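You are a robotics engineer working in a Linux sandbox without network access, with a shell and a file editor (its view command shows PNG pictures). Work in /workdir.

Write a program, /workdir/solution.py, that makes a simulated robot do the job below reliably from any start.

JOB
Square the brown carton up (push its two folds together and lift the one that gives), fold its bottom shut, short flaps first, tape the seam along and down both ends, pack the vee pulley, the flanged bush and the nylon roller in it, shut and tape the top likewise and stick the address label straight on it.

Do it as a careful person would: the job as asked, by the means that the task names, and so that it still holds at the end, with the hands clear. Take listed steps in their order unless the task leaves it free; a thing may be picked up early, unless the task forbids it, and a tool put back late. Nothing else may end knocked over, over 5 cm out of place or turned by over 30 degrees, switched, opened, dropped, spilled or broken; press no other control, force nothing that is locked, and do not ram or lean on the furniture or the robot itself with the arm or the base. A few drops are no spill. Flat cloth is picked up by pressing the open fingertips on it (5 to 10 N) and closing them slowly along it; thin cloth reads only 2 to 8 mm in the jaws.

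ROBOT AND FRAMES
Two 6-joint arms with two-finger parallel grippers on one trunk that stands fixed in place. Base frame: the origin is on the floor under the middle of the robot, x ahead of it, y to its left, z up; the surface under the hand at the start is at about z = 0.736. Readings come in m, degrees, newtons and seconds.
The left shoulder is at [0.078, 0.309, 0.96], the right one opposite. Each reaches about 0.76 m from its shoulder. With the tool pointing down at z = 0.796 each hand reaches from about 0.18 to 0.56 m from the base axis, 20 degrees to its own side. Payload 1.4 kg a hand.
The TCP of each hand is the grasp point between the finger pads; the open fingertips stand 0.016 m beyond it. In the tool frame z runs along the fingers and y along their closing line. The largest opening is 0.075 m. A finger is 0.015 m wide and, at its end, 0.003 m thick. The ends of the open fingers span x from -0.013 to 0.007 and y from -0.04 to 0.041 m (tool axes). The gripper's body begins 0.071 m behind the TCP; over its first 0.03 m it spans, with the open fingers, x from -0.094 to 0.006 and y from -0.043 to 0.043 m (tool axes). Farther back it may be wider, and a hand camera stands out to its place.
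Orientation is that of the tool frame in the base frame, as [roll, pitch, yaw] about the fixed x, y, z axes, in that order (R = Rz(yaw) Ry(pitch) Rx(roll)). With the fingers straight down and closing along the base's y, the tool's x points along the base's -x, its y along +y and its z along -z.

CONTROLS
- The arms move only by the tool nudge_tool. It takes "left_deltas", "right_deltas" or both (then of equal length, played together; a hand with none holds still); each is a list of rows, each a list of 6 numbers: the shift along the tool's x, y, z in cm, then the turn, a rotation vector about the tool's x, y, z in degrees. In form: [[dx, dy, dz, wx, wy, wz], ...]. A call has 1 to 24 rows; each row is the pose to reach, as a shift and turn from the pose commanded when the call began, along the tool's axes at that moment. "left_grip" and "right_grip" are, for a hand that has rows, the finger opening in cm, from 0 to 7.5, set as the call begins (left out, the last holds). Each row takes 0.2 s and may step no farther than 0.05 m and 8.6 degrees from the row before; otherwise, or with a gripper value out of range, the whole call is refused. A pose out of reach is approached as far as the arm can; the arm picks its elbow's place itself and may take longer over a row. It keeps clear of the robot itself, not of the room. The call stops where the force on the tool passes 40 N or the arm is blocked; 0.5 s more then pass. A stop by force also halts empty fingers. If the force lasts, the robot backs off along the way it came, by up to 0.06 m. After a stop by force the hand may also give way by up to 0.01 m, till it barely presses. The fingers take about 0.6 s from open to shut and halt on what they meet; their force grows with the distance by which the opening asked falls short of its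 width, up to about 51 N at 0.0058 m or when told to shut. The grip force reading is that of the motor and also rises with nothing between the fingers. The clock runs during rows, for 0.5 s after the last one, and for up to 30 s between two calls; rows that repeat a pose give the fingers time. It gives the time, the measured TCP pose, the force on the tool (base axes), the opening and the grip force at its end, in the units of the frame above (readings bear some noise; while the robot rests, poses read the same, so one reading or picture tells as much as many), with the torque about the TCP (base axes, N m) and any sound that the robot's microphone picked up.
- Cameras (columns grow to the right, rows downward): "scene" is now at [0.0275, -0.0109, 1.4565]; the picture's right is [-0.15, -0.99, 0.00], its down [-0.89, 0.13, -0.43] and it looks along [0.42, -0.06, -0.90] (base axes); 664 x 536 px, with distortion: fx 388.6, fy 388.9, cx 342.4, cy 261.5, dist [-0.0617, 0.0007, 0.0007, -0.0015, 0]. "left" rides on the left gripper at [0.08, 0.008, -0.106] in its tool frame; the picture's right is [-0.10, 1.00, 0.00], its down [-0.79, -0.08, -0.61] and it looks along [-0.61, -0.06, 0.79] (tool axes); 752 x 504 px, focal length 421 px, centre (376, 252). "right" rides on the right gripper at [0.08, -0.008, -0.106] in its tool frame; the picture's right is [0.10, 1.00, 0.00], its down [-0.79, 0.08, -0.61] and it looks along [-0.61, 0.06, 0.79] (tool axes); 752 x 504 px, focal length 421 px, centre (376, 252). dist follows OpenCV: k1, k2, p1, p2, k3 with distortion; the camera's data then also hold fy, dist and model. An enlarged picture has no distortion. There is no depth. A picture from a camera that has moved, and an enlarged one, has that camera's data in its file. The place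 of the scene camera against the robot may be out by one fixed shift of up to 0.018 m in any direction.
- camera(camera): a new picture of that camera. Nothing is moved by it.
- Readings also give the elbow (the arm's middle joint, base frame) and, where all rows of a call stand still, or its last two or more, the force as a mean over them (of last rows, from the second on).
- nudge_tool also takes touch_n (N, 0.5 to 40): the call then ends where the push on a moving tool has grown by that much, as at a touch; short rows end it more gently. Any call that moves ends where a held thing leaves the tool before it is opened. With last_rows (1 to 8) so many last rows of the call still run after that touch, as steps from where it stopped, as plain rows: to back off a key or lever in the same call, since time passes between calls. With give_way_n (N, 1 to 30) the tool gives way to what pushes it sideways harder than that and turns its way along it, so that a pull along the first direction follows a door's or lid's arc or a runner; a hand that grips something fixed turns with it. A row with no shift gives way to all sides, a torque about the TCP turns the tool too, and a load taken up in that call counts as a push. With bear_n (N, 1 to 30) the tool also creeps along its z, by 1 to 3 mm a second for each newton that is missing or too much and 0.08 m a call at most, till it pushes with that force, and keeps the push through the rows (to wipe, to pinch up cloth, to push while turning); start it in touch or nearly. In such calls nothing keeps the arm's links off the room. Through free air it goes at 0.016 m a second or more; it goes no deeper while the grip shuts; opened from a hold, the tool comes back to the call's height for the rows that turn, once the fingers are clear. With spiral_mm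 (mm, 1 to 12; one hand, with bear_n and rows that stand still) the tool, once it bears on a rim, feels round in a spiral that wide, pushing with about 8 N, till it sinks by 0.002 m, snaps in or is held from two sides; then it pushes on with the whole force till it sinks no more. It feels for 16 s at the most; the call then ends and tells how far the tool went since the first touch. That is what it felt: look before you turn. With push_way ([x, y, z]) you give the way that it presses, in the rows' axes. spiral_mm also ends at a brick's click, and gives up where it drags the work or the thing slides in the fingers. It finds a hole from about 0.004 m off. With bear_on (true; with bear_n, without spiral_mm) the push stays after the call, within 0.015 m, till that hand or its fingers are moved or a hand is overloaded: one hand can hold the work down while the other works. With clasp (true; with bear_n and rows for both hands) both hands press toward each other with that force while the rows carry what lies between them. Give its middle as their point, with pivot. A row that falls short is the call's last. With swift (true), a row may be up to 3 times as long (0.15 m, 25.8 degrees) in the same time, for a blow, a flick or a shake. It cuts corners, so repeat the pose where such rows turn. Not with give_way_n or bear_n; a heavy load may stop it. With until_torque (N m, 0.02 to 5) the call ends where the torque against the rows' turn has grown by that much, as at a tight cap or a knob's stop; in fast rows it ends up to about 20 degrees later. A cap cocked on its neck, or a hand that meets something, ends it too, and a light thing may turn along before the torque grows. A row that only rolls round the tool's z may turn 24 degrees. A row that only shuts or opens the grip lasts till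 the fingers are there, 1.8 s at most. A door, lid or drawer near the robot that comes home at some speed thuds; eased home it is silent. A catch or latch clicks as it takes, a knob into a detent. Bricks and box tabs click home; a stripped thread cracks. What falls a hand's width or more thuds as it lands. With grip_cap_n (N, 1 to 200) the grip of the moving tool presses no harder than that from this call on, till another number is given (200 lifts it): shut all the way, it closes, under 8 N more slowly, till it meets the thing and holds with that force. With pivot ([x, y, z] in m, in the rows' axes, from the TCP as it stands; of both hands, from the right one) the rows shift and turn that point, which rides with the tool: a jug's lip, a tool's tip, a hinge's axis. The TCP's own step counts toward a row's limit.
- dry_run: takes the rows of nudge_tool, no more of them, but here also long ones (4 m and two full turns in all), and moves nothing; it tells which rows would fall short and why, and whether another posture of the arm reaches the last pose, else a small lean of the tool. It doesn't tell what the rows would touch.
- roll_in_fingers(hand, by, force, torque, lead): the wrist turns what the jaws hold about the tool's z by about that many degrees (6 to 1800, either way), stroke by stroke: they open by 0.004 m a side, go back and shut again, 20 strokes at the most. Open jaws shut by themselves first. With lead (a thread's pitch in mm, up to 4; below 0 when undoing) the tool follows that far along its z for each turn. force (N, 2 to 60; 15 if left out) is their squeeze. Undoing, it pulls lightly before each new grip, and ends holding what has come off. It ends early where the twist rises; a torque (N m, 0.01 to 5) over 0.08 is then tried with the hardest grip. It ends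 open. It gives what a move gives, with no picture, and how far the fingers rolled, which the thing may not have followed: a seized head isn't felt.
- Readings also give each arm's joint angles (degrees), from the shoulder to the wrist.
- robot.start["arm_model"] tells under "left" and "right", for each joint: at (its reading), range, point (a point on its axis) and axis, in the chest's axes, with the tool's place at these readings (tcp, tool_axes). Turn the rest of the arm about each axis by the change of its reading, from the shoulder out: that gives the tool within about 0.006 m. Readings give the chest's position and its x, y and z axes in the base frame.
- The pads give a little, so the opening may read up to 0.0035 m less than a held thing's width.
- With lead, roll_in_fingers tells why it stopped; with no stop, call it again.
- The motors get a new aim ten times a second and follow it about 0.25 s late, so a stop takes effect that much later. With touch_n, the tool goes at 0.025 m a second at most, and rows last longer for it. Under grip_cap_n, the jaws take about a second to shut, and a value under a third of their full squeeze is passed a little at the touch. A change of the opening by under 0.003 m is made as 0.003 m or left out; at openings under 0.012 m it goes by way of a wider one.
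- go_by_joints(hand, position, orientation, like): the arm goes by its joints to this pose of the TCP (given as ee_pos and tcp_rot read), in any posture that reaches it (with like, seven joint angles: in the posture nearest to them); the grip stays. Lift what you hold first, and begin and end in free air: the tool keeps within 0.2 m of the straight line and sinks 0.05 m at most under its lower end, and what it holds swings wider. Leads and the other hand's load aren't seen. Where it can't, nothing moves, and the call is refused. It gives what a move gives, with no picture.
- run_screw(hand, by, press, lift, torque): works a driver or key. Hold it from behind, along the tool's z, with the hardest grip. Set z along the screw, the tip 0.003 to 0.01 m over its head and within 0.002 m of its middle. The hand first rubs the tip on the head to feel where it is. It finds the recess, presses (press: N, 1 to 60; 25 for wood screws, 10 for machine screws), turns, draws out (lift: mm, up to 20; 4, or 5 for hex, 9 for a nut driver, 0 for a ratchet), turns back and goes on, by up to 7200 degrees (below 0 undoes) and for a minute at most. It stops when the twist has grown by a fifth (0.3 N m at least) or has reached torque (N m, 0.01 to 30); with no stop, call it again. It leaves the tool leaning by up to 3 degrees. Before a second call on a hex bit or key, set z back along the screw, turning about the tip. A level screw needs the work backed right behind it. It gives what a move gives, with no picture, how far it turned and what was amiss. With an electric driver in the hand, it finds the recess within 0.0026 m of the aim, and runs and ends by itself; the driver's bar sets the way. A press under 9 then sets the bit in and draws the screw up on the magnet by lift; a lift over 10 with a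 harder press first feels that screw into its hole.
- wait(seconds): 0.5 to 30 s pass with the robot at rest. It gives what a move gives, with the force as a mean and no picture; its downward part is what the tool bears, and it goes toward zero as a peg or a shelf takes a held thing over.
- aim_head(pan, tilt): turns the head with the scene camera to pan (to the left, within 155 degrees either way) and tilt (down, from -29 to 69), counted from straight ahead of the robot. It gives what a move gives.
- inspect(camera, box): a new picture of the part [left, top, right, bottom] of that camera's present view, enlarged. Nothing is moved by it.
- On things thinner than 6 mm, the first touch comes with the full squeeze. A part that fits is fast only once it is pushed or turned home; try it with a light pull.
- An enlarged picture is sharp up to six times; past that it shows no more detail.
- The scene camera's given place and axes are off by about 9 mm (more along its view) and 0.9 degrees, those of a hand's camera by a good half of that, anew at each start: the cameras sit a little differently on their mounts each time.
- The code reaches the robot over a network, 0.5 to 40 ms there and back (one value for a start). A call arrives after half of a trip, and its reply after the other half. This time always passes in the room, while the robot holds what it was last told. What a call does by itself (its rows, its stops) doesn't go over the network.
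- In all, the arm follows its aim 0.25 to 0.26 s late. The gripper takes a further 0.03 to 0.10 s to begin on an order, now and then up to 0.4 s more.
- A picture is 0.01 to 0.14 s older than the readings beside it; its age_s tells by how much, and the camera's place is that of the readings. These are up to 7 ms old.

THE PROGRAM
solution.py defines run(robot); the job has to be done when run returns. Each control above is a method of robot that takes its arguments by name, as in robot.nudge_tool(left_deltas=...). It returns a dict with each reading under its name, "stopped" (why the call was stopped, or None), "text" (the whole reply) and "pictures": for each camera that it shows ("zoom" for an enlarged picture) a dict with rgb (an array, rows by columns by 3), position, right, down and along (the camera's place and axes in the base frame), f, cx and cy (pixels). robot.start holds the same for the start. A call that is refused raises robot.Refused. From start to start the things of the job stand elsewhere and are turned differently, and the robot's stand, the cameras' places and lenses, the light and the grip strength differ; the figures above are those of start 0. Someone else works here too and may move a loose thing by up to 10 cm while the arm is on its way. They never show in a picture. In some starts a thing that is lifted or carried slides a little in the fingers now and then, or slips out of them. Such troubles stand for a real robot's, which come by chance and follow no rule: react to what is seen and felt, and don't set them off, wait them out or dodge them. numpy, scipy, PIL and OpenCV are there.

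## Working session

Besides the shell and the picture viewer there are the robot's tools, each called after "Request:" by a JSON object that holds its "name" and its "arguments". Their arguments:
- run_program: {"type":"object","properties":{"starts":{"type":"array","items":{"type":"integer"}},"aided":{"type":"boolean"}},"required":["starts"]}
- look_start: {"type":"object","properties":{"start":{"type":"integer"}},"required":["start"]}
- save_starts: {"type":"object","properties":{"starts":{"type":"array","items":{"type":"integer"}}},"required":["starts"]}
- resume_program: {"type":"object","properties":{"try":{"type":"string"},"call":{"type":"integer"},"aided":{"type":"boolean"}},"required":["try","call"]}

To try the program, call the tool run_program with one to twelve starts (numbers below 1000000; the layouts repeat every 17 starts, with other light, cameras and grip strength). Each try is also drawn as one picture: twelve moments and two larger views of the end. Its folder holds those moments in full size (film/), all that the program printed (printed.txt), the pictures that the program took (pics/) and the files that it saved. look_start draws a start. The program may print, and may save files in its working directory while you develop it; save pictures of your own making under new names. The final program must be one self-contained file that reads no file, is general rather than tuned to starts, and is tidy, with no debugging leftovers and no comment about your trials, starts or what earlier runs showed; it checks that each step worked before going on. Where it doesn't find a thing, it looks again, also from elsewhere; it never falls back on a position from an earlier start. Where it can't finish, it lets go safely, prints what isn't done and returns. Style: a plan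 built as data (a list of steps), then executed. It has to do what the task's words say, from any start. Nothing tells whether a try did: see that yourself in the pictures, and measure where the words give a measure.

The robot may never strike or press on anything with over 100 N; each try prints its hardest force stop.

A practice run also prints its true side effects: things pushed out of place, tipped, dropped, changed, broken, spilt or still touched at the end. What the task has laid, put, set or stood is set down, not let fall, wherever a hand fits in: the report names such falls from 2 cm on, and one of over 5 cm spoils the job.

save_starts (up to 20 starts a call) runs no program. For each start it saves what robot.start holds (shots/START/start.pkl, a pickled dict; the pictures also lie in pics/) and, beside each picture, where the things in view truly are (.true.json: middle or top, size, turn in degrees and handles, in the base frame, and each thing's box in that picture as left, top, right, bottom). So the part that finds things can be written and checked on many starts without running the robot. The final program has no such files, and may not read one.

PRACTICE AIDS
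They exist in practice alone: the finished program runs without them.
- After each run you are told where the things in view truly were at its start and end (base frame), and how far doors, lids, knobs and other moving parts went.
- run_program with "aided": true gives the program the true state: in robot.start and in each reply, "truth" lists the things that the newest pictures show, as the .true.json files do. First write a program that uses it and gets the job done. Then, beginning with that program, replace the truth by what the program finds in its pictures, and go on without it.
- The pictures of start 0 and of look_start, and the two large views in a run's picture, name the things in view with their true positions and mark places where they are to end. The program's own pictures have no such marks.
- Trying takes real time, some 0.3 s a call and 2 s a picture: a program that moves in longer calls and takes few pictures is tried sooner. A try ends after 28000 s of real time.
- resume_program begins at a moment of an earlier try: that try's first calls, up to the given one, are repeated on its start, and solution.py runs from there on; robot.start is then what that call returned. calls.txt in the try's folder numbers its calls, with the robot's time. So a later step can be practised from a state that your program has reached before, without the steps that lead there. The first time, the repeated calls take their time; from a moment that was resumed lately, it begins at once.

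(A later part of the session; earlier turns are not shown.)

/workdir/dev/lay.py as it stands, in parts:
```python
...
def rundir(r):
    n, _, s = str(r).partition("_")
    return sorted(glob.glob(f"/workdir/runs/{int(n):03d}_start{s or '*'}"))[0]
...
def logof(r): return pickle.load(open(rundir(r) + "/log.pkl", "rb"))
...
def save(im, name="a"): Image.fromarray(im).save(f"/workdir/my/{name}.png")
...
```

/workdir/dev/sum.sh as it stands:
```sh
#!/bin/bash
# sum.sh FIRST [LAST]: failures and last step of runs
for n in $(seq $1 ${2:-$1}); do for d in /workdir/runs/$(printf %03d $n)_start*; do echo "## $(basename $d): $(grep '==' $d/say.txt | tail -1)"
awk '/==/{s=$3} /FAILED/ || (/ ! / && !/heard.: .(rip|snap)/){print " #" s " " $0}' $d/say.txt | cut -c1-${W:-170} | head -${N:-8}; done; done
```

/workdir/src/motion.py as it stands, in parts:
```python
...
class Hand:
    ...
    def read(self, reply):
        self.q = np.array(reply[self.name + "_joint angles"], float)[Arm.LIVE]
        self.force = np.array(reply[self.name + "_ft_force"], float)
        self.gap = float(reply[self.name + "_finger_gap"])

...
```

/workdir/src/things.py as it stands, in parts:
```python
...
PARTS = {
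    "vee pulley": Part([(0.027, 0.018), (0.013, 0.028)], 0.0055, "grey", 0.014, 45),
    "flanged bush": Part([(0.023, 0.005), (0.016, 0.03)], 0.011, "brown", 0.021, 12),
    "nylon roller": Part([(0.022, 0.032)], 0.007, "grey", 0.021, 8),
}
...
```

Request:
{"name": "run_program", "arguments": {"starts": [7,8,9,10,11,12], "aided": true}}

```text
start 7: the program ran to its end; ended at 331 s after 186 calls; force stops 0; side effects: none; picture: runs/068_start7/film.png
truly, at the start (base frame, m): vee pulley middle [0.346, 0.145, 0.746], turned -86.0 degrees; brown carton inside top [0.512, -0.147, 0.811], turned -127.0 degrees; flanged bush middle [0.533, 0.226, 0.747], turned 23.0 degrees; nylon roller middle [0.35, 0.004, 0.748], turned 23.0 degrees; address label middle [0.595, 0.102, 0.807], turned -92.0 degrees; brown carton back bottom flap middle [0.387, -0.241, 0.743], turned to 0.0 degrees (shut 90.0, open 0.0); top nut middle [0.434, 0.527, 0.739], turned 88.0 degrees; brown carton front bottom flap middle [0.477, -0.121, 0.734], turned to 0.0 degrees (shut 90.0, open 0.0); brown carton left bottom flap middle [0.498, -0.099, 0.741], turned to 0.0 degrees (shut 90.0, open 0.0); brown carton back wall middle [0.457, -0.292, 0.743], turned to 178.0 degrees (shut 90.0, open 0.0); die spring middle [0.538, 0.484, 0.757], turned -92.0 degrees; strip guide middle [0.414, 0.683, 0.738], turned -86.0 degrees; brown carton left wall middle [0.564, -0.148, 0.741], turned to 2.0 degrees (shut 90.0, open 0.0); backing plate middle [0.532, 0.604, 0.742], turned -95.0 degrees; brown carton back top flap middle [0.526, -0.344, 0.743], turned to 0.0 degrees (shut 90.0, open 0.0); headed punch middle [0.63, 0.546, 0.77], turned -92.0 degrees
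truly, at the end (base frame, m): brown carton middle [0.427, -0.117, 0.734], turned -88.0 degrees; vee pulley middle [0.346, 0.145, 0.746], turned -86.0 degrees; flanged bush middle [0.533, 0.226, 0.747], turned 23.0 degrees; nylon roller middle [0.337, 0.291, 0.748], turned 156.0 degrees; address label middle [0.595, 0.102, 0.807], turned -92.0 degrees; top nut middle [0.434, 0.527, 0.739], turned 88.0 degrees; die spring middle [0.538, 0.484, 0.757], turned -92.0 degrees; red tape gun middle [0.481, -0.561, 0.761], turned 8.0 degrees; brown carton right bottom flap middle [0.349, -0.249, 0.807], turned to -0.0 degrees (shut 90.0, open 0.0); backing plate middle [0.532, 0.604, 0.742], turned -95.0 degrees; headed punch middle [0.63, 0.546, 0.77], turned -92.0 degrees; brown carton back bottom flap middle [0.342, -0.165, 0.881], turned to 0.0 degrees (shut 90.0, open 0.0); brown carton right wall middle [0.431, -0.246, 0.807], turned to 72.2 degrees (shut 90.0, open 0.0); headed punch middle [0.631, 0.596, 0.77], turned -92.0 degrees
truly, parts that move: brown carton back bottom flap turns from 90 (shut) to 0 (open) degrees: 0 at the start, 0 to 0 on the way, 0 at the end; brown carton front bottom flap turns from 90 (shut) to 0 (open) degrees: 0 at the start, 0 to 0.4 on the way, 0.4 at the end; brown carton left bottom flap turns from 90 (shut) to 0 (open) degrees: 0 at the start, 0 to 0 on the way, 0 at the end; brown carton back wall turns from 90 (shut) to 0 (open) degrees: 178 at the start, 59.3 to 178 on the way, 107.8 at the end; brown carton left wall turns from 90 (shut) to 0 (open) degrees: 2 at the start, 2 to 120.7 on the way, 72.2 at the end; brown carton back top flap turns from 90 (shut) to 0 (open) degrees: 0 at the start, 0 to 0 on the way, 0 at the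 end; brown carton left top flap turns from 90 (shut) to 0 (open) degrees: 0 at the start, 0 to 1.5 on the way, 1.4 at the end; brown carton right bottom flap turns from 90 (shut) to 0 (open) degrees: -0 at the start, -0 to -0 on the way, -0 at the end
Could not bend the carton open: the carton is not to be seen.

start 8: the program ran to its end; ended at 978 s after 487 calls; force stops 2, the hardest at 46 N; side effects: pk carton left top is still touched; pk carton front top is still touched; pk carton back top is still touched; pk carton right top is still touched; picture: runs/068_start8/film.png
truly, at the start (base frame, m): brown carton middle [0.426, -0.151, 0.747], turned -70.0 degrees; vee pulley middle [0.6, -0.032, 0.759], turned -5.0 degrees; brown carton inside top [0.386, -0.166, 0.824], turned -70.0 degrees; flanged bush middle [0.339, 0.172, 0.76], turned -66.0 degrees; nylon roller middle [0.383, 0.05, 0.761], turned 35.0 degrees; address label middle [0.515, 0.105, 0.82], turned -89.0 degrees; brown carton left bottom flap middle [0.338, -0.151, 0.754], turned to 0.0 degrees (shut 90.0, open 0.0); brown carton front bottom flap middle [0.344, -0.181, 0.747], turned to 0.0 degrees (shut 90.0, open 0.0); brown carton left wall middle [0.415, -0.123, 0.754], turned to 2.0 degrees (shut 90.0, open 0.0); top nut middle [0.38, 0.518, 0.752], turned 89.0 degrees; brown carton back bottom flap middle [0.395, -0.322, 0.756], turned to 0.0 degrees (shut 90.0, open 0.0); brown carton back wall middle [0.476, -0.292, 0.756], turned to 178.0 degrees (shut 90.0, open 0.0); brown carton left top flap middle [0.493, -0.095, 0.754], turned to 0.0 degrees (shut 90.0, open 0.0); brown carton front top flap middle [0.507, -0.122, 0.747], turned to 0.0 degrees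 (shut 90.0, open 0.0); die spring middle [0.485, 0.476, 0.77], turned -91.0 degrees; brown carton back top flap middle [0.558, -0.263, 0.756], turned to 0.0 degrees (shut 90.0, open 0.0)
truly, at the end (base frame, m): brown carton middle [0.32, -0.17, 0.806], turned 126.0 degrees; vee pulley middle [0.433, -0.179, 0.771], turned 0.0 degrees; brown carton inside top [0.38, -0.126, 0.758], turned 126.0 degrees; flanged bush middle [0.387, -0.127, 0.769], turned -104.0 degrees; nylon roller middle [0.359, -0.081, 0.773], turned 77.0 degrees; address label middle [0.515, 0.105, 0.82], turned -89.0 degrees; brown carton back wall middle [0.44, -0.074, 0.795], turned to 92.5 degrees (shut 90.0, open 0.0); brown carton back bottom flap middle [0.407, -0.099, 0.75], turned to 90.0 degrees (shut 90.0, open 0.0); brown carton left top flap middle [0.424, -0.181, 0.825], turned to 120.1 degrees (shut 90.0, open 0.0); brown carton right top flap middle [0.34, -0.062, 0.828], turned to 116.0 degrees (shut 90.0, open 0.0); brown carton front bottom flap middle [0.348, -0.149, 0.755], turned to 90.0 degrees (shut 90.0, open 0.0); brown carton left bottom flap middle [0.417, -0.18, 0.756], turned to 89.7 degrees (shut 90.0, open 0.0); brown carton back top flap middle [0.468, -0.054, 0.865], turned to -50.5 degrees (shut 90.0, open 0.0); brown carton right bottom flap middle [0.338, -0.068, 0.756], turned to 89.7 degrees (shut 90.0, open 0.0); brown carton front top flap middle [0.325, -0.167, 0.892], turned to -0.8 degrees (shut 90.0, open 0.0); brown carton left wall middle [0.444, -0.208, 0.8], turned to 87.5 degrees (shut 90.0, open 0.0)
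truly, parts that move: brown carton left bottom flap turns from 90 (shut) to 0 (open) degrees: 0 at the start, -8.5 to 156.7 on the way, 89.7 at the end; brown carton front bottom flap turns from 90 (shut) to 0 (open) degrees: 0 at the start, -2.8 to 90.5 on the way, 90 at the end; brown carton left wall turns from 90 (shut) to 0 (open) degrees: 2 at the start, 2 to 135 on the way, 87.5 at the end; brown carton back bottom flap turns from 90 (shut) to 0 (open) degrees: 0 at the start, -14.2 to 90.4 on the way, 90 at the end; brown carton back wall turns from 90 (shut) to 0 (open) degrees: 178 at the start, 45 to 178 on the way, 92.5 at the end; brown carton left top flap turns from 90 (shut) to 0 (open) degrees: 0 at the start, -3 to 142.7 on the way, 120.1 at the end; brown carton front top flap turns from 90 (shut) to 0 (open) degrees: 0 at the start, -6.5 to 5.9 on the way, -0.8 at the end; brown carton back top flap turns from 90 (shut) to 0 (open) degrees: 0 at the start, -58.1 to 6.1 on the way, -50.5 at the end
Could not fold the top's first long flap: no free way for the arm.

start 9: the program ran to its end; ended at 1204 s after 605 calls; force stops 0; side effects: none; picture: runs/068_start9/film.png
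truly, at the start (base frame, m): brown carton middle [0.456, -0.157, 0.741], turned -87.0 degrees; vee pulley middle [0.459, 0.02, 0.753], turned -88.0 degrees; brown carton inside top [0.414, -0.159, 0.818], turned -87.0 degrees; flanged bush middle [0.425, 0.202, 0.754], turned 24.0 degrees; nylon roller middle [0.511, 0.093, 0.755], turned -66.0 degrees; address label middle [0.669, 0.163, 0.815], turned -121.0 degrees; brown carton left bottom flap middle [0.372, -0.131, 0.748], turned to 0.0 degrees (shut 90.0, open 0.0); brown carton front bottom flap middle [0.369, -0.162, 0.741], turned to 0.0 degrees (shut 90.0, open 0.0); top nut middle [0.504, 0.527, 0.746], turned 89.0 degrees; brown carton back bottom flap middle [0.378, -0.311, 0.75], turned to 0.0 degrees (shut 90.0, open 0.0); brown carton left wall middle [0.454, -0.127, 0.748], turned to 2.0 degrees (shut 90.0, open 0.0); brown carton back wall middle [0.464, -0.306, 0.75], turned to 178.0 degrees (shut 90.0, open 0.0); strip guide middle [0.483, 0.683, 0.745], turned -85.0 degrees; brown carton left top flap middle [0.536, -0.122, 0.748], turned to 0.0 degrees (shut 90.0, open 0.0); die spring middle [0.608, 0.484, 0.764], turned -91.0 degrees; brown carton front top flap middle [0.542, -0.152, 0.741], turned to 0.0 degrees (shut 90.0, open 0.0)
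truly, at the end (base frame, m): brown carton middle [0.434, -0.109, 0.789], turned 146.0 degrees; address label middle [0.494, -0.017, 0.839], turned -125.0 degrees; red tape gun middle [0.584, -0.508, 0.768], turned 29.0 degrees
truly, parts that move: brown carton left bottom flap turns from 90 (shut) to 0 (open) degrees: 0 at the start, -5.7 to 159.8 on the way, 89.7 at the end; brown carton front bottom flap turns from 90 (shut) to 0 (open) degrees: 0 at the start, -0.9 to 90.5 on the way, 90 at the end; brown carton back bottom flap turns from 90 (shut) to 0 (open) degrees: 0 at the start, -19.2 to 90.4 on the way, 90 at the end; brown carton left wall turns from 90 (shut) to 0 (open) degrees: 2 at the start, 2 to 135 on the way, 87.4 at the end; brown carton back wall turns from 90 (shut) to 0 (open) degrees: 178 at the start, 45 to 178 on the way, 92.6 at the end; brown carton left top flap turns from 90 (shut) to 0 (open) degrees: 0 at the start, -2.1 to 139.8 on the way, 90 at the end; brown carton front top flap turns from 90 (shut) to 0 (open) degrees: 0 at the start, -1.3 to 90.3 on the way, 90.2 at the end; brown carton back top flap turns from 90 (shut) to 0 (open) degrees: 0 at the start, -1.8 to 90.3 on the way, 90.3 at the end

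start 10: the program ran to its end; ended at 1220 s after 599 calls; force stops 0; side effects: none; picture: runs/068_start10/film.png
truly, at the start (base frame, m): brown carton middle [0.444, -0.143, 0.751], turned -64.0 degrees; vee pulley middle [0.631, -0.001, 0.763], turned 40.0 degrees; brown carton inside top [0.406, -0.161, 0.827], turned -64.0 degrees; flanged bush middle [0.31, 0.046, 0.764], turned 29.0 degrees; nylon roller middle [0.485, 0.077, 0.765], turned -112.0 degrees; address label middle [0.642, 0.157, 0.824], turned -117.0 degrees; brown carton left bottom flap middle [0.356, -0.151, 0.757], turned to 0.0 degrees (shut 90.0, open 0.0); brown carton front bottom flap middle [0.366, -0.18, 0.751], turned to 0.0 degrees (shut 90.0, open 0.0); brown carton left wall middle [0.431, -0.115, 0.757], turned to 2.0 degrees (shut 90.0, open 0.0); brown carton back bottom flap middle [0.431, -0.315, 0.76], turned to 0.0 degrees (shut 90.0, open 0.0); brown carton back wall middle [0.509, -0.277, 0.76], turned to 178.0 degrees (shut 90.0, open 0.0); top nut middle [0.416, 0.556, 0.756], turned 91.0 degrees; brown carton left top flap middle [0.505, -0.079, 0.757], turned to 0.0 degrees (shut 90.0, open 0.0); brown carton front top flap middle [0.521, -0.105, 0.751], turned to 0.0 degrees (shut 90.0, open 0.0); die spring middle [0.522, 0.518, 0.774], turned -89.0 degrees; brown carton back top flap middle [0.587, -0.24, 0.76], turned to 0.0 degrees (shut 90.0, open 0.0)
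truly, at the end (base frame, m): brown carton middle [0.408, -0.125, 0.799], turned 139.0 degrees; address label middle [0.478, -0.043, 0.849], turned -131.0 degrees; red tape gun middle [0.501, -0.518, 0.778], turned -5.0 degrees
truly, parts that move: brown carton left bottom flap turns from 90 (shut) to 0 (open) degrees: 0 at the start, -10.8 to 157.5 on the way, 89.7 at the end; brown carton front bottom flap turns from 90 (shut) to 0 (open) degrees: 0 at the start, -4 to 90.8 on the way, 90 at the end; brown carton left wall turns from 90 (shut) to 0 (open) degrees: 2 at the start, 2 to 133.5 on the way, 88.8 at the end; brown carton back bottom flap turns from 90 (shut) to 0 (open) degrees: 0 at the start, -15.5 to 90.6 on the way, 90 at the end; brown carton back wall turns from 90 (shut) to 0 (open) degrees: 178 at the start, 46.5 to 178 on the way, 91.2 at the end; brown carton left top flap turns from 90 (shut) to 0 (open) degrees: 0 at the start, -1.2 to 139.7 on the way, 90 at the end; brown carton front top flap turns from 90 (shut) to 0 (open) degrees: 0 at the start, -1.6 to 90.3 on the way, 90.2 at the end; brown carton back top flap turns from 90 (shut) to 0 (open) degrees: 0 at the start, -0.6 to 90.3 on the way, 90.3 at the end

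start 11: the program ran to its end; ended at 162 s after 145 calls; force stops 0; side effects: none; picture: runs/068_start11/film.png
truly, at the start (base frame, m): brown carton middle [0.49, -0.152, 0.734], turned -104.0 degrees; vee pulley middle [0.536, 0.012, 0.747], turned -84.0 degrees; brown carton inside top [0.45, -0.142, 0.811], turned -104.0 degrees; flanged bush middle [0.382, 0.175, 0.748], turned -149.0 degrees; nylon roller middle [0.461, 0.062, 0.749], turned 162.0 degrees; address label middle [0.643, 0.116, 0.808], turned -96.0 degrees; brown carton back bottom flap middle [0.371, -0.277, 0.743], turned to 0.0 degrees (shut 90.0, open 0.0); brown carton front bottom flap middle [0.407, -0.132, 0.734], turned to 0.0 degrees (shut 90.0, open 0.0); brown carton left bottom flap middle [0.417, -0.103, 0.741], turned to 0.0 degrees (shut 90.0, open 0.0); brown carton back wall middle [0.455, -0.298, 0.743], turned to 178.0 degrees (shut 90.0, open 0.0); brown carton left wall middle [0.498, -0.123, 0.741], turned to 2.0 degrees (shut 90.0, open 0.0); brown carton back top flap middle [0.539, -0.318, 0.743], turned to 0.0 degrees (shut 90.0, open 0.0); brown carton front top flap middle [0.574, -0.172, 0.734], turned to 0.0 degrees (shut 90.0, open 0.0); brown carton left top flap middle [0.578, -0.142, 0.741], turned to 0.0 degrees (shut 90.0, open 0.0); top nut middle [0.468, 0.51, 0.74], turned 90.0 degrees; die spring middle [0.573, 0.47, 0.758], turned -90.0 degrees
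truly, at the end (base frame, m): brown carton middle [0.49, -0.152, 0.734], turned -104.0 degrees; vee pulley middle [0.536, 0.012, 0.747], turned -84.0 degrees; brown carton inside top [0.45, -0.142, 0.811], turned -104.0 degrees; flanged bush middle [0.382, 0.175, 0.748], turned -149.0 degrees; nylon roller middle [0.461, 0.062, 0.749], turned 162.0 degrees; address label middle [0.643, 0.116, 0.808], turned -96.0 degrees; brown carton back bottom flap middle [0.371, -0.277, 0.743], turned to 0.0 degrees (shut 90.0, open 0.0); red tape gun middle [0.53, -0.519, 0.762], turned 6.0 degrees; brown carton back wall middle [0.455, -0.298, 0.743], turned to 178.0 degrees (shut 90.0, open 0.0)
truly, parts that move: brown carton back bottom flap turns from 90 (shut) to 0 (open) degrees: 0 at the start, 0 to 0 on the way, 0 at the end; brown carton front bottom flap turns from 90 (shut) to 0 (open) degrees: 0 at the start, 0 to 0 on the way, 0 at the end; brown carton left bottom flap turns from 90 (shut) to 0 (open) degrees: 0 at the start, 0 to 0 on the way, 0 at the end; brown carton back wall turns from 90 (shut) to 0 (open) degrees: 178 at the start, 178 to 178 on the way, 178 at the end; brown carton left wall turns from 90 (shut) to 0 (open) degrees: 2 at the start, 2 to 2 on the way, 2 at the end; brown carton back top flap turns from 90 (shut) to 0 (open) degrees: 0 at the start, 0 to 0 on the way, 0 at the end; brown carton front top flap turns from 90 (shut) to 0 (open) degrees: 0 at the start, 0 to 0 on the way, 0 at the end; brown carton left top flap turns from 90 (shut) to 0 (open) degrees: 0 at the start, 0 to 0 on the way, 0 at the end
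Could not find the things: the flanged bush is not to be seen.

start 12: the program ran to its end; ended at 237 s after 189 calls; force stops 0; side effects: none; picture: runs/068_start12/film.png
truly, at the start (base frame, m): brown carton middle [0.52, -0.141, 0.752], turned -87.0 degrees; vee pulley middle [0.545, 0.205, 0.764], turned -44.0 degrees; brown carton inside top [0.478, -0.143, 0.828], turned -87.0 degrees; flanged bush middle [0.379, 0.166, 0.765], turned -139.0 degrees; nylon roller middle [0.642, 0.016, 0.766], turned 109.0 degrees; address label middle [0.635, 0.12, 0.825], turned -87.0 degrees; brown carton front bottom flap middle [0.433, -0.145, 0.752], turned to 0.0 degrees (shut 90.0, open 0.0); brown carton left bottom flap middle [0.436, -0.115, 0.758], turned to 0.0 degrees (shut 90.0, open 0.0); brown carton back bottom flap middle [0.441, -0.295, 0.761], turned to 0.0 degrees (shut 90.0, open 0.0); top nut middle [0.441, 0.531, 0.757], turned 93.0 degrees; brown carton left wall middle [0.518, -0.111, 0.758], turned to 2.0 degrees (shut 90.0, open 0.0); brown carton back wall middle [0.527, -0.29, 0.761], turned to 178.0 degrees (shut 90.0, open 0.0); strip guide middle [0.408, 0.685, 0.755], turned -81.0 degrees; die spring middle [0.548, 0.496, 0.775], turned -87.0 degrees; brown carton left top flap middle [0.6, -0.107, 0.758], turned to 0.0 degrees (shut 90.0, open 0.0); brown carton front top flap middle [0.606, -0.136, 0.752], turned to 0.0 degrees (shut 90.0, open 0.0)
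truly, at the end (base frame, m): brown carton middle [0.52, -0.141, 0.752], turned -87.0 degrees; vee pulley middle [0.545, 0.205, 0.764], turned -44.0 degrees; brown carton inside top [0.478, -0.143, 0.828], turned -87.0 degrees; flanged bush middle [0.379, 0.166, 0.765], turned -139.0 degrees; nylon roller middle [0.642, 0.016, 0.766], turned 109.0 degrees; address label middle [0.635, 0.12, 0.825], turned -87.0 degrees; brown carton back bottom flap middle [0.441, -0.295, 0.761], turned to 0.0 degrees (shut 90.0, open 0.0); red tape gun middle [0.574, -0.55, 0.779], turned 13.0 degrees
truly, parts that move: brown carton front bottom flap turns from 90 (shut) to 0 (open) degrees: 0 at the start, 0 to 0 on the way, 0 at the end; brown carton left bottom flap turns from 90 (shut) to 0 (open) degrees: 0 at the start, 0 to 0 on the way, 0 at the end; brown carton back bottom flap turns from 90 (shut) to 0 (open) degrees: 0 at the start, 0 to 0 on the way, 0 at the end; brown carton left wall turns from 90 (shut) to 0 (open) degrees: 2 at the start, 2 to 2 on the way, 2 at the end; brown carton back wall turns from 90 (shut) to 0 (open) degrees: 178 at the start, 178 to 178 on the way, 178 at the end; brown carton left top flap turns from 90 (shut) to 0 (open) degrees: 0 at the start, 0 to 0 on the way, 0 at the end; brown carton front top flap turns from 90 (shut) to 0 (open) degrees: 0 at the start, 0 to 0 on the way, 0 at the end; brown carton back top flap turns from 90 (shut) to 0 (open) degrees: 0 at the start, 0 to 0 on the way, 0 at the end
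Could not make room for the carton: the nylon roller is out of reach.
```

```bash
cd /workdir && dev/sum.sh 68; grep -h "14 N\|24 N\|LABEL" runs/068*/say.txt | cut -c1-70 | sed 's/\[ 0\.[^]]*\]//; s/nz=90//'
```

```text
## 068_start10: 597 == 24 end t=1218
 #2 102 ! nudge_tool stopped=stopped in row 6 (left hand): the held thing left the tool; the commanded pose is now the  {}
 #2 103 FAILED an arm was stopped <- make_room put_aside pick follow play
 #8 250 ! nudge_tool stopped=stopped in row 14 (left hand): the held thing left the tool; the commanded pose is now the {}
 #8 256 ! nudge_tool stopped=stopped in row 15 (right hand): the held thing left the tool; the commanded pose is now th {}
## 068_start11: 74 == 1 find the things t=114
 #1 95 FAILED the flanged bush is not to be seen <- find_things see_part
 #1 118 FAILED the flanged bush is not to be seen <- find_things see_part
 #1 141 FAILED the flanged bush is not to be seen <- find_things see_part
## 068_start12: 160 == 2 make room for the carton t=218
 #0 30 FAILED an arm has not arrived <- calibrate travel
 #0 63 FAILED an arm has not arrived <- calibrate travel
 #2 167 FAILED the nylon roller is out of reach <- make_room put_aside first_that_works
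 #2 176 FAILED the nylon roller is out of reach <- make_room put_aside first_that_works
 #2 185 FAILED the nylon roller is out of reach <- make_room put_aside first_that_works
## 068_start7: 153 == 4 bend the carton open t=225
 #2 102 FAILED the nylon roller has been moved <- make_room put_aside pick
 #4 162 FAILED the carton is not to be seen <- bend_open see_carton accept
 #4 172 FAILED the carton is not to be seen <- bend_open see_carton accept
 #4 182 FAILED the carton is not to be seen <- bend_open see_carton accept
## 068_start8: 448 == 19 fold the top's first long flap t=936
 #8 201 ! nudge_tool stopped=stopped in row 17 (left hand): the held thing left the tool; the commanded pose is now the {}
 #19 457 ! nudge_tool stopped=None {'left hand out of reach, approached as far as the arm can': "row 2 (row 2: the arm would meet the robot's body; short by 0.005 m and 1
 #19 459 FAILED an arm fell short <- crease_long follow play
 #19 462 ! nudge_tool stopped=None {'left hand out of reach, approached as far as the arm can': "row 1 (row 1: the arm would meet the robot's body; short by 0.007 m and 0
 #19 464 FAILED an arm fell short <- back_off follow play
 #19 467 ! nudge_tool stopped=None {'left hand out of reach, approached as far as the arm can': "row 1 (row 1: the arm would meet the robot's body; short by 0.011 m and 0
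 #19 469 FAILED an arm fell short <- back_off follow play
 #19 470 FAILED no free way for the arm <- crease_long carton_ready park travel
## 068_start9: 603 == 24 end t=1202
 #1 97 FAILED the flanged bush is not to be seen <- find_things see_part
 #8 235 ! nudge_tool stopped=stopped in row 17 (left hand): the held thing left the tool; the commanded pose is now the {}
 #8 242 ! nudge_tool stopped=stopped in row 15 (right hand): the held thing left the tool; the commanded pose is now th {}
 #8 243 ! nudge_tool stopped=stopped in row 1 (right hand): the held thing left the tool; the commanded pose is now the {}
 #22 545 FAILED an arm has not arrived <- stick_label carton_ready clasp approach travel
176 14 N [ 2 18]  az=-87  th=2 [0 0 0 0] ga
177 24 N [ 4 19]  az=-87  th=10 [0 0 0 0] g
146 14 N [ 2 20]  az=-89  th=9 [0 0 0 0] ga
147 24 N [ 4 20]  az=-89  th=9 [0 0 0 0] ga
133 14 N [ 4 18]  az=-88  th=9 [0 0 0 0] ga
134 24 N [ 5 17]  az=-88  th=8 [0 0 0 0] ga
170 14 N [ 3 18]  az=-88  th=9 [0 0 0 0] ga
171 24 N [ 5 19]  az=-88  th=9 [0 0 0 0] ga
```

```bash
cd /workdir && grep -h "see flanged\|see vee\|see nylon" runs/068_start{9,11}/say.txt | head -24 | cut -c1-90; grep "see carton" runs/068_start7/say.txt | tail -3| cut -c1-150; sed -n '/== 18/,$p' runs/068_start8/say.txt | cut -c1-170 | head -16; sed -n '/== 21/,$p' runs/068_start9/say.txt | grep -v "^[0-9]* gun" | cut -c1-170; python3 - <<'E'
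exec(open("/workdir/dev/lay.py").read())
for r, ns in (("68_12", (29, 30, 31, 62, 63, 64)), ("68_9", (542, 543, 544, 545))):
  for n, name, kw, x in logof(r):
    if n in ns and "left_joint angles" in x: print(r, n, name, len(kw.get("left_deltas", [])), len(kw.get("right_deltas", [])), x["left_joint angles"], x["right_joint angles"])
ims = [Image.open(f).resize((498, 402)) for f in (sorted(glob.glob(rundir("68_7") + "/p016*_fit0.jpg"))[0], sorted(glob.glob(rundir("68_11") + "/p009[3]_sz.png"))[0], sorted(glob.glob(rundir("68_12") + "/p*_s.png"))[-1])]
save(np.hstack([np.array(i.convert("RGB")) for i in ims]))
E
```

```text
92 see vee pulley a=0.99 s=1.00 [0.453 0.022 0.741] 0 err [-6  2] -0.0
94 see flanged bush a=0.70 s=1.00 [0.418 0.204 0.741] 0 err [-7  2] -0.0
96 see flanged bush a=0.30 s=1.00 [ 0.334 -0.22   0.741] 0 err [ -91 -422] -0.0
115 see vee pulley a=0.98 s=1.00 [0.452 0.022 0.741] 0 err [-7  2] -0.0
117 see flanged bush a=0.72 s=1.00 [0.419 0.204 0.741] 0 err [-6  2] -0.0
119 see nylon roller a=0.98 s=1.00 [0.505 0.095 0.741] 0 err [-6  2] -0.0
121 see flanged bush a=0.75 s=1.00 [0.419 0.204 0.741] 0 err [-6  2] -0.0
123 see vee pulley a=0.99 s=1.00 [0.452 0.022 0.741] 0 err [-7  2] -0.0
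126 see vee pulley a=0.83 s=1.00 [0.449 0.024 0.741] 0 err [-10   4] -0.0
135 see vee pulley a=0.76 s=1.00 [0.402 0.298 0.741] 0 err [-10   0] 0.0
138 see nylon roller a=0.99 s=1.00 [0.504 0.095 0.741] 0 err [-7  2] -0.0
142 see nylon roller a=0.98 s=1.00 [0.504 0.095 0.741] 0 err [-7  2] -0.0
151 see nylon roller a=0.98 s=1.00 [0.499 0.296 0.741] 0 err [-8  1] 0.0
380 see vee pulley a=0.99 s=1.00 [0.404 0.301 0.741] 0 err [-8  3] 0.0
383 see vee pulley a=0.51 s=1.00 [0.398 0.294 0.741] 0 err [-14  -4] 0.0
393 see vee pulley a=0.98 s=1.00 [ 0.518 -0.077  0.748] 0 err [-7  2] -0.0
397 see flanged bush a=0.72 s=1.00 [0.418 0.204 0.741] 0 err [-7  2] -0.0
401 see flanged bush a=0.80 s=1.00 [0.419 0.203 0.741] 0 err [-6  1] -0.0
411 see flanged bush a=0.93 s=1.00 [ 0.462 -0.043  0.748] 0 err [-9  1] -0.0
415 see nylon roller a=0.98 s=1.00 [0.499 0.298 0.741] 0 err [-8  3] 0.0
419 see nylon roller a=0.95 s=1.00 [0.498 0.297 0.741] 0 err [-9  2] 0.0
429 see nylon roller a=0.99 s=1.00 [ 0.421 -0.012  0.748] 0 err [-7  2] -0.0
90 see vee pulley a=0.97 s=1.00 [0.518 0.007 0.755] 0 err [-18  -5] -0.0
92 see flanged bush a=0.63 s=1.00 [0.366 0.17  0.755] 0 err [-16  -5] -0.0
161 see carton a=0.74 s=0.89 [ 0.442 -0.134  0.801] az=-88 nz=90 th=67 [0 0 0 0] err [17  6 -4] -0.4 th -0 fl [0 0 0 0]
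171 see carton a=0.73 s=0.88 [ 0.443 -0.135  0.803] az=-89 nz=90 th=71 [0 0 0 0] err [16  6 -4] -0.2 th -0 fl [0 0 0 0]
181 see carton a=0.75 s=0.88 [ 0.442 -0.134  0.803] az=-88 nz=90 th=72 [0 0 0 0] err [15  6 -4] -0.2 th 0 fl [0 0 0 0]
425 == 18 fold the top's short flaps t=873
427 see carton a=0.93 s=0.98 [ 0.384 -0.106  0.796] az=-43 nz=0 th=93 [  0   0   0 -61] err [4 3 1] 0.3 th 1 fl [-1  0  0  0]
434 pushed [ 0.372 -0.104  0.795] az=-41 nz=0 th=92 [  1  -1   0 135] gaps 75 3 lag [-36   6  -8] [ 6 -1 -2]
435 clamped [ 0.369 -0.104  0.795] az=-41 nz=0 th=92 [  1  -1   0 135] gaps 41 3 lag [-4  2 -8] [ 8 -1 -2]
440 pushed [ 0.371 -0.106  0.795] az=-41 nz=0 th=92 [  1 138   0 135] gaps 40 75 lag [-6  1 -8] [21  1 -3]
441 clamped [ 0.373 -0.107  0.795] az=-41 nz=0 th=92 [  1 143   0 135] gaps 40 36 lag [-8  1 -9] [ 2 -2 -3]
448 see carton a=0.94 s=0.97 [ 0.376 -0.104  0.796] az=-40 nz=0 th=93 [ 0 85  0 85] err [3 3 1] 0.9 th 1 fl [-1 -1  0  3]
448 == 19 fold the top's first long flap t=936
450 see carton a=0.94 s=0.97 [ 0.376 -0.104  0.796] az=-40 nz=0 th=93 [ 0 85  0 85] err [3 3 1] 1.0 th 1 fl [-1 -1  0  3]
450 plan left in crease_long: miss 1 depth -3 off 26
453 pinched [ 0.378 -0.126  0.796] az=-53 nz=0 th=92 [-6 86  0 82] gaps 3 55 lag [ 0 -1  0] [-2  1 -1]
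456 holding [ 0.378 -0.126  0.796] az=-53 nz=0 th=92 [ -6  86 -11  84] gaps 3 75 lag [ 0 -1  0] [ -5 -18 -24]
457 ! nudge_tool stopped=None {'left hand out of reach, approached as far as the arm can': "row 2 (row 2: the arm would meet the robot's body; short by 0.005 m and 1.0 de
458 at failure [ 0.378 -0.126  0.796] az=-53 nz=0 th=92 [ -6  86 -11  84] gaps 3 75 lag [-1 -1  0] [ -5 -18 -25]
459 FAILED an arm fell short <- crease_long follow play
462 ! nudge_tool stopped=None {'left hand out of reach, approached as far as the arm can': "row 1 (row 1: the arm would meet the robot's body; short by 0.007 m and 0.0 de
489 == 21 tape the top t=965
491 see gun a=0.78 s=0.96 [ 0.485 -0.458  0.741] 52 err [-4  4] -0.8
493 see carton a=0.98 s=0.98 [ 0.461 -0.03   0.79 ] az=-34 nz=0 th=94 [60 85 36 85]
495 front down [ 0.468 -0.031  0.789] az=-35 nz=0 th=92 [90 90 38 90] gaps 29 0 lag [-1 -1 -5] [-16 -29 -42]
498 both down [ 0.468 -0.031  0.789] az=-35 nz=0 th=92 [90 90 88 90] gaps 40 0 lag [-29  -7 -36] [-16 -30 -42]
500 shut [ 0.468 -0.031  0.789] az=-35 nz=0 th=92 [90 90 88 90] gaps 40 0 lag [-59  -4 -61] [-1  1  0]
502 see carton a=0.95 s=0.72 [ 0.462 -0.029  0.79 ] az=-34 nz=0 th=94 [90 90 90 90] err [-6  2  1] 0.3 th 1 fl [0 0 2 0]
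504 see gun a=0.79 s=0.97 [ 0.486 -0.458  0.741] 52
514 ! nudge_tool stopped=None {'heard': 'rip, snap, rip, rip'}
515 ! nudge_tool stopped=None {'heard': 'rip, rip'}
519 ! nudge_tool stopped=None {'heard': 'rip, rip, rip, rip'}
520 ! nudge_tool stopped=None {'heard': 'rip, rip, rip'}
524 ! nudge_tool stopped=None {'heard': 'snap'}
536 see carton a=0.96 s=0.98 [ 0.53  -0.093  0.79 ] az=-36 nz=0 th=94 [90 90 90 90]
536 plan right in show: miss 1 depth -25 off 24
540 == 22 stick the label on t=1082
542 see carton a=0.95 s=0.98 [ 0.53  -0.093  0.79 ] az=-36 nz=0 th=94 [90 90 90 90]
544 at failure [ 0.535 -0.094  0.789] az=-36 nz=0 th=93 [90 90 90 90] gaps 0 0 lag [-1  0 -1] [0 1 2]
545 FAILED an arm has not arrived <- stick_label carton_ready clasp approach travel
553 see carton a=0.95 s=0.98 [ 0.53  -0.093  0.79 ] az=-36 nz=0 th=94 [90 90 90 90]
555 clasped [ 0.533 -0.095  0.789] az=-34 nz=0 th=93 [90 90 90 90] gaps 0 0 lag [ -8 -47  10] [ 2 35 30]
556 down [ 0.475 -0.045  0.789] az=-34 nz=0 th=93 [90 90 90 90] gaps 0 0 lag [ -4 -40  17] [ 2 36 32]
560 see carton a=0.96 s=0.98 [ 0.47  -0.044  0.79 ] az=-34 nz=0 th=94 [90 90 90 90]
562 see label a=0.96 s=1.00 [0.663 0.166 0.741] -31 err [-6  3] -0.1
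562 aside 0
567 label taken [ 0.476 -0.045  0.789] az=-35 nz=0 th=93 [90 90 90 90] gaps 0 0 lag [0 1 4] [1 1 2]
575 laid [ 0.476 -0.045  0.789] az=-35 nz=0 th=93 [90 90 90 90] gaps 0 0 lag [-2  0 -5] [1 1 2]
587 == 23 put the tape gun back t=1180
589 see gun a=0.79 s=0.97 [ 0.487 -0.458  0.741] 51 err [-3  4] -0.6
591 see gun a=0.78 s=0.97 [ 0.487 -0.458  0.741] 51 err [-3  4] -0.7
603 see gun a=0.88 s=0.97 [ 0.581 -0.506  0.741] 29 err [-3  2] -0.4
603 == 24 end t=1202
68_12 29 nudge_tool 7 0 [50.0, 61.6, 0.0, 31.1, 62.4, 85.0, 95.2] [-50.3, -9.8, 0.0, 100.6, 59.3, 90.2, -0.4]
68_12 30 go_by_joints 0 0 [50.0, 61.9, 0.0, 30.8, 62.6, 85.1, 95.2] [-50.3, -9.8, 0.0, 100.6, 59.3, 90.2, -0.3]
68_12 31 nudge_tool 1 0 [50.0, 62.0, 0.0, 31.2, 62.3, 85.1, 95.2] [-50.3, -9.8, 0.0, 100.6, 59.3, 90.2, -0.3]
68_12 62 nudge_tool 7 0 [50.1, 68.2, 0.0, 18.1, 68.1, 85.0, 95.0] [-50.2, -9.8, 0.0, 100.6, 59.3, 90.2, -0.3]
68_12 63 go_by_joints 0 0 [50.1, 68.1, 0.0, 23.4, 67.7, 85.1, 95.0] [-50.2, -9.8, 0.0, 100.6, 59.3, 90.2, -0.3]
68_12 64 nudge_tool 1 0 [50.0, 66.6, 0.0, 28.0, 64.8, 85.1, 95.0] [-50.2, -9.8, 0.0, 100.6, 59.3, 90.2, -0.3]
68_9 543 nudge_tool 17 17 [19.5, 78.8, 0.0, 21.3, 44.6, 49.9, -3.9] [6.9, 20.6, 0.0, 133.5, -18.9, 77.3, 39.5]
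68_9 544 go_by_joints 0 0 [19.5, 78.7, 0.0, 22.5, 44.3, 49.9, -3.8] [6.8, 20.7, 0.0, 133.5, -18.9, 77.3, 39.5]Traceback (most recent call last):
  File "<stdin>", line 5, in <module>
IndexError: list index out of range
```

View /workdir/my/a.png

```text
The path /workdir/my/a.png does not exist. Please provide a valid path.
```

```bash
cd /workdir && sed -n '/== 21/,/== 22/p' runs/068_start9/say.txt | grep "^[0-9]* gun" | cut -c1-170; python3 - <<'E'
exec(open("/workdir/dev/lay.py").read())
fs = [sorted(glob.glob(rundir("68_7") + "/p016*_fit0.jpg"))[0], rundir("68_11") + "/p0092_sz.png", sorted(glob.glob(rundir("68_12") + "/p*_s.png"))[-1], rundir("68_9") + "/p0536_sz.png", glob.glob(rundir("68_9") + "/p0539*.png")[0], sorted(glob.glob(rundir("68_9") + "/p058*sz.png"))[-2]]
ims = [np.array(Image.open(f).resize((498, 402)).convert("RGB")) for f in fs]
save(np.vstack([np.hstack(ims[:3]), np.hstack(ims[3:])]))
E
```

```text
509 gun taken gap 21.8 roller [ 319 -206  -54] true-FK [ 1  1 -2] [ 0.468 -0.031  0.789] az=-35 nz=0 th=92 [90 90 88 90] slip [2 6 2]
512 gun ready gap 21.8 roller [150   2 -36] true-FK [-4  1  4] [ 0.468 -0.031  0.789] az=-35 nz=0 th=92 [90 90 88 90] slip [-4 -2  2]
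515 gun 9 gap 21.8 roller [28 -7  8] true-FK [-5  0  5] [ 0.468 -0.031  0.789] az=-35 nz=0 th=92 [90 90 90 90] slip [-4 -1  2]
521 gun -6 gap 21.8 roller [-114   -9  -56] true-FK [-7 -3  0] [ 0.468 -0.031  0.789] az=-35 nz=0 th=93 [90 90 90 90] slip [0 1 1]
522 gun 17 gap 21.8 roller [-112   -8  -57] true-FK [-8 -3  0] [ 0.468 -0.031  0.789] az=-35 nz=0 th=93 [90 90 90 90] slip [-1  2  1]
523 gun 18 gap 21.8 roller [-112   -8  -56] true-FK [-8 -3  0] [ 0.468 -0.031  0.789] az=-35 nz=0 th=93 [90 90 90 90] slip [0 2 0]
524 gun 19 gap 21.8 roller [-112   -8  -55] true-FK [-9 -4  0] [ 0.468 -0.031  0.789] az=-35 nz=0 th=93 [90 90 90 90] slip [-1  3  0]
531 gun laid gap 21.8 roller [ 318 -206  -72] true-FK [-82  19   1] [ 0.535 -0.094  0.789] az=-36 nz=0 th=93 [90 90 90 90] slip [ 3  7 -1]
```

View /workdir/my/a.png

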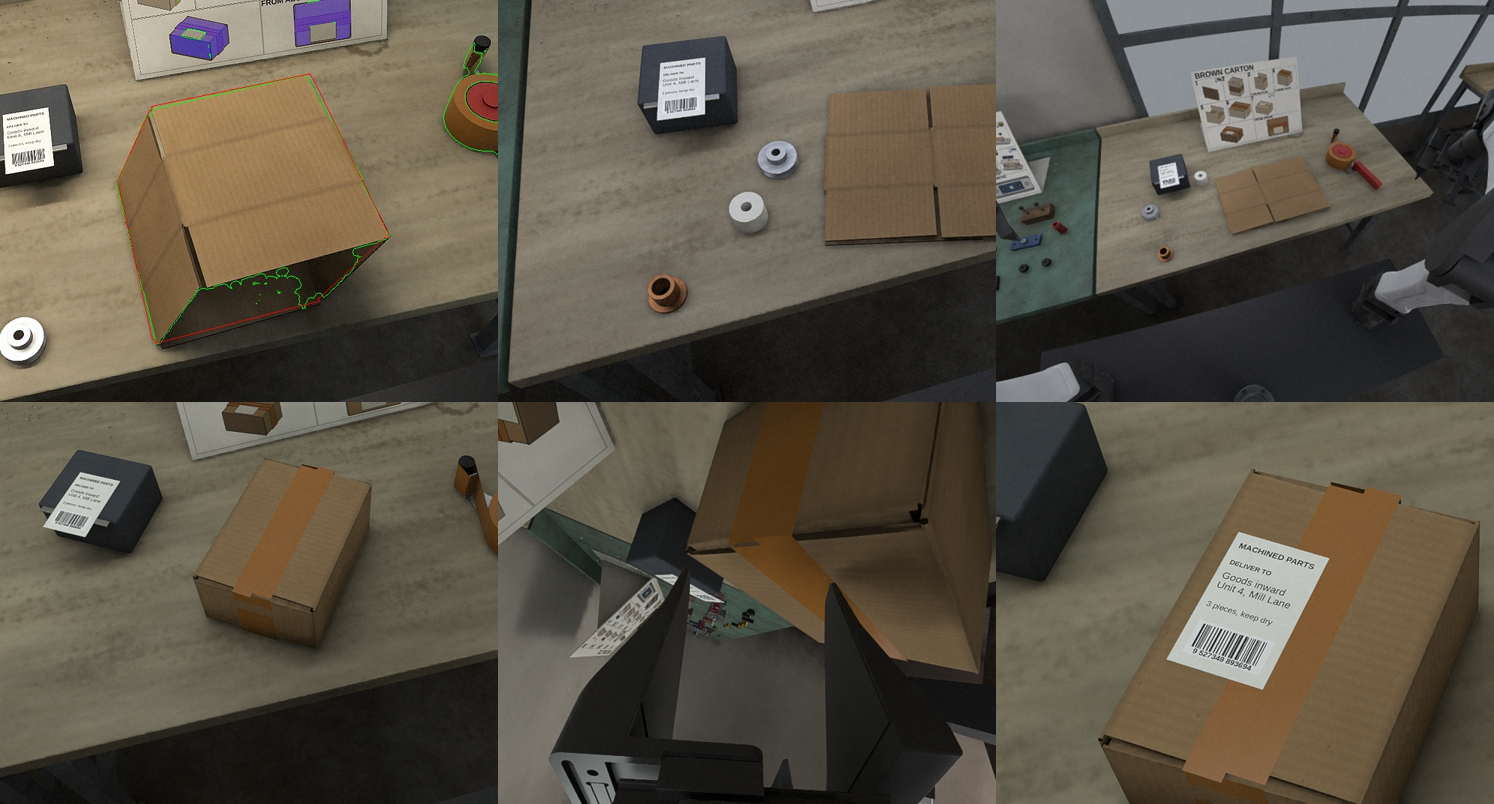

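```bash
cd /workdir && python3 - <<'E'
exec(open("/workdir/dev/lay.py").read())
for n, name, kw, x in logof("68_9"):
    if 524 <= n <= 530 and "left_joint angles" in x: print(n, len(kw.get("left_deltas", [])), len(kw.get("right_deltas", [])), x["right_ee_pos"], x["right_tcp_rot"], [t["centre"] for t in x.get("truth", []) if t["name"] == "brown carton"], x.get("heard"))
for r, lo, hi, nm in (("68_10", 98, 112, None), ("68_7", 94, 104, "nylon roller")):
  for n, name, kw, x in logof(r):
    if lo <= n <= hi and "left_joint angles" in x: print(n, name, len(kw.get("left_deltas", [])), x["left_ee_pos"], x["left_finger_gap"], [(t["name"][:3], t["centre"], t.get("tilt")) for t in x.get("truth", []) if t["name"] in PARTS and (nm is None or t["name"] == nm)][:2])
E
sed -n '/== 2 /,/== 3 /p' runs/068_start10/say.txt | cut -c1-120 | head -12
```

```text
524 2 2 [0.2892, 0.09, 0.9648] [-88.8, 52.8, -34.5] [] snap
525 11 11 [0.2636, 0.1056, 1.0632] [-88.0, 53.5, -34.3] [] None
526 9 0 [0.2632, 0.1057, 1.0632] [-88.0, 53.5, -34.3] [] None
527 12 0 [0.2632, 0.1057, 1.0632] [-88.0, 53.5, -34.3] [] None
528 0 24 [0.6043, -0.3042, 0.9697] [143.7, 26.8, 108.8] [] None
529 0 12 [0.4738, -0.5113, 0.8453] [177.9, 1.8, 53.1] [] None
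530 0 4 [0.476, -0.514, 0.7863] [177.7, 1.8, 52.9] [] None
98 wait 0 [0.2958, 0.0822, 0.8466] 0.075 [('vee', [0.631, -0.001, 0.763], 0), ('fla', [0.31, 0.046, 0.764], 0)]
100 nudge_tool 7 [0.3073, 0.0464, 0.7794] 0.075 [('vee', [0.631, -0.001, 0.763], 0), ('fla', [0.31, 0.046, 0.764], 0)]
101 nudge_tool 1 [0.308, 0.0455, 0.7792] 0.0314 [('vee', [0.631, -0.001, 0.763], 0), ('fla', [0.31, 0.046, 0.764], 0)]
102 nudge_tool 6 [0.3016, 0.0819, 0.8399] 0.0 [('vee', [0.631, -0.001, 0.763], 0), ('fla', [0.3, 0.068, 0.764], 0)]
104 nudge_tool 1 [0.3013, 0.0817, 0.8395] 0.0 [('vee', [0.631, -0.001, 0.763], 0), ('fla', [0.3, 0.068, 0.764], 0)]
105 nudge_tool 1 [0.3012, 0.0815, 0.8395] 0.02 [('vee', [0.631, -0.001, 0.763], 0), ('fla', [0.3, 0.068, 0.764], 0)]
106 nudge_tool 9 [0.2951, 0.1078, 0.9608] 0.02 [('vee', [0.631, -0.001, 0.763], 0), ('fla', [0.3, 0.068, 0.764], 0)]
107 nudge_tool 15 [0.3326, 0.4283, 1.0504] 0.02 [('vee', [0.631, -0.001, 0.763], 0), ('fla', [0.3, 0.068, 0.764], 0)]
108 go_by_joints 0 [0.3326, 0.4283, 1.0499] 0.02 [('vee', [0.631, -0.001, 0.763], 0), ('fla', [0.3, 0.068, 0.764], 0)]
109 go_by_joints 0 [0.3326, 0.428, 1.0499] 0.02 [('vee', [0.631, -0.001, 0.763], 0), ('fla', [0.3, 0.068, 0.764], 0)]
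110 wait 0 [0.3326, 0.428, 1.0499] 0.02 [('vee', [0.631, -0.001, 0.763], 0), ('fla', [0.3, 0.068, 0.764], 0)]
112 nudge_tool 15 [0.2887, 0.1065, 0.8503] 0.02 [('vee', [0.631, -0.001, 0.763], 0), ('fla', [0.3, 0.068, 0.764], 0)]
95 wait 0 [0.3343, 0.4267, 1.0502] 0.075 [('nyl', [0.35, 0.004, 0.748], 0)]
97 wait 0 [0.3343, 0.4267, 1.0502] 0.075 [('nyl', [0.35, 0.004, 0.748], 0)]
99 nudge_tool 13 [0.3145, 0.0335, 0.8246] 0.075 [('nyl', [0.32, 0.047, 0.748], 0)]
100 wait 0 [0.3143, 0.0335, 0.8245] 0.075 [('nyl', [0.314, 0.055, 0.748], 0)]
103 nudge_tool 1 [0.3124, 0.0327, 0.8229] 0.075 [('nyl', [0.314, 0.055, 0.748], 0)]
104 nudge_tool 1 [0.3127, 0.0328, 0.8231] 0.075 [('nyl', [0.314, 0.055, 0.748], 0)]
94 == 2 make room for the carton t=133
96 see flanged bush a=0.86 s=1.00 [0.3   0.043 0.752] 0 err [-10  -3] -0.0
99 see flanged bush a=0.85 s=1.00 [0.302 0.045 0.752] 0 err [-8 -1] -0.0
101 gap 0.0314
102 ! nudge_tool stopped=stopped in row 6 (left hand): the held thing left the tool; the commanded pose is now the  {}
102 at failure [ 0.476 -0.21   0.755] az=-64 nz=90 th=2 [0 0 0 0] gaps 0 75 lag [0 0 0] [-2  1  0]
103 FAILED an arm was stopped <- make_room put_aside pick follow play
111 see flanged bush a=0.86 s=1.00 [0.29  0.065 0.752] 0 err [-10  -3] -0.0
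115 see flanged bush a=0.83 s=1.00 [0.292 0.066 0.752] 0 err [-8 -2] -0.0
117 gap 0.0314
120 flanged bush [0.324, 0.185, 0.764] tilt 0 [-422    9  -35]
121 flanged bush [0.324, 0.185, 0.764] tilt 0 [-422    9  -35]
```

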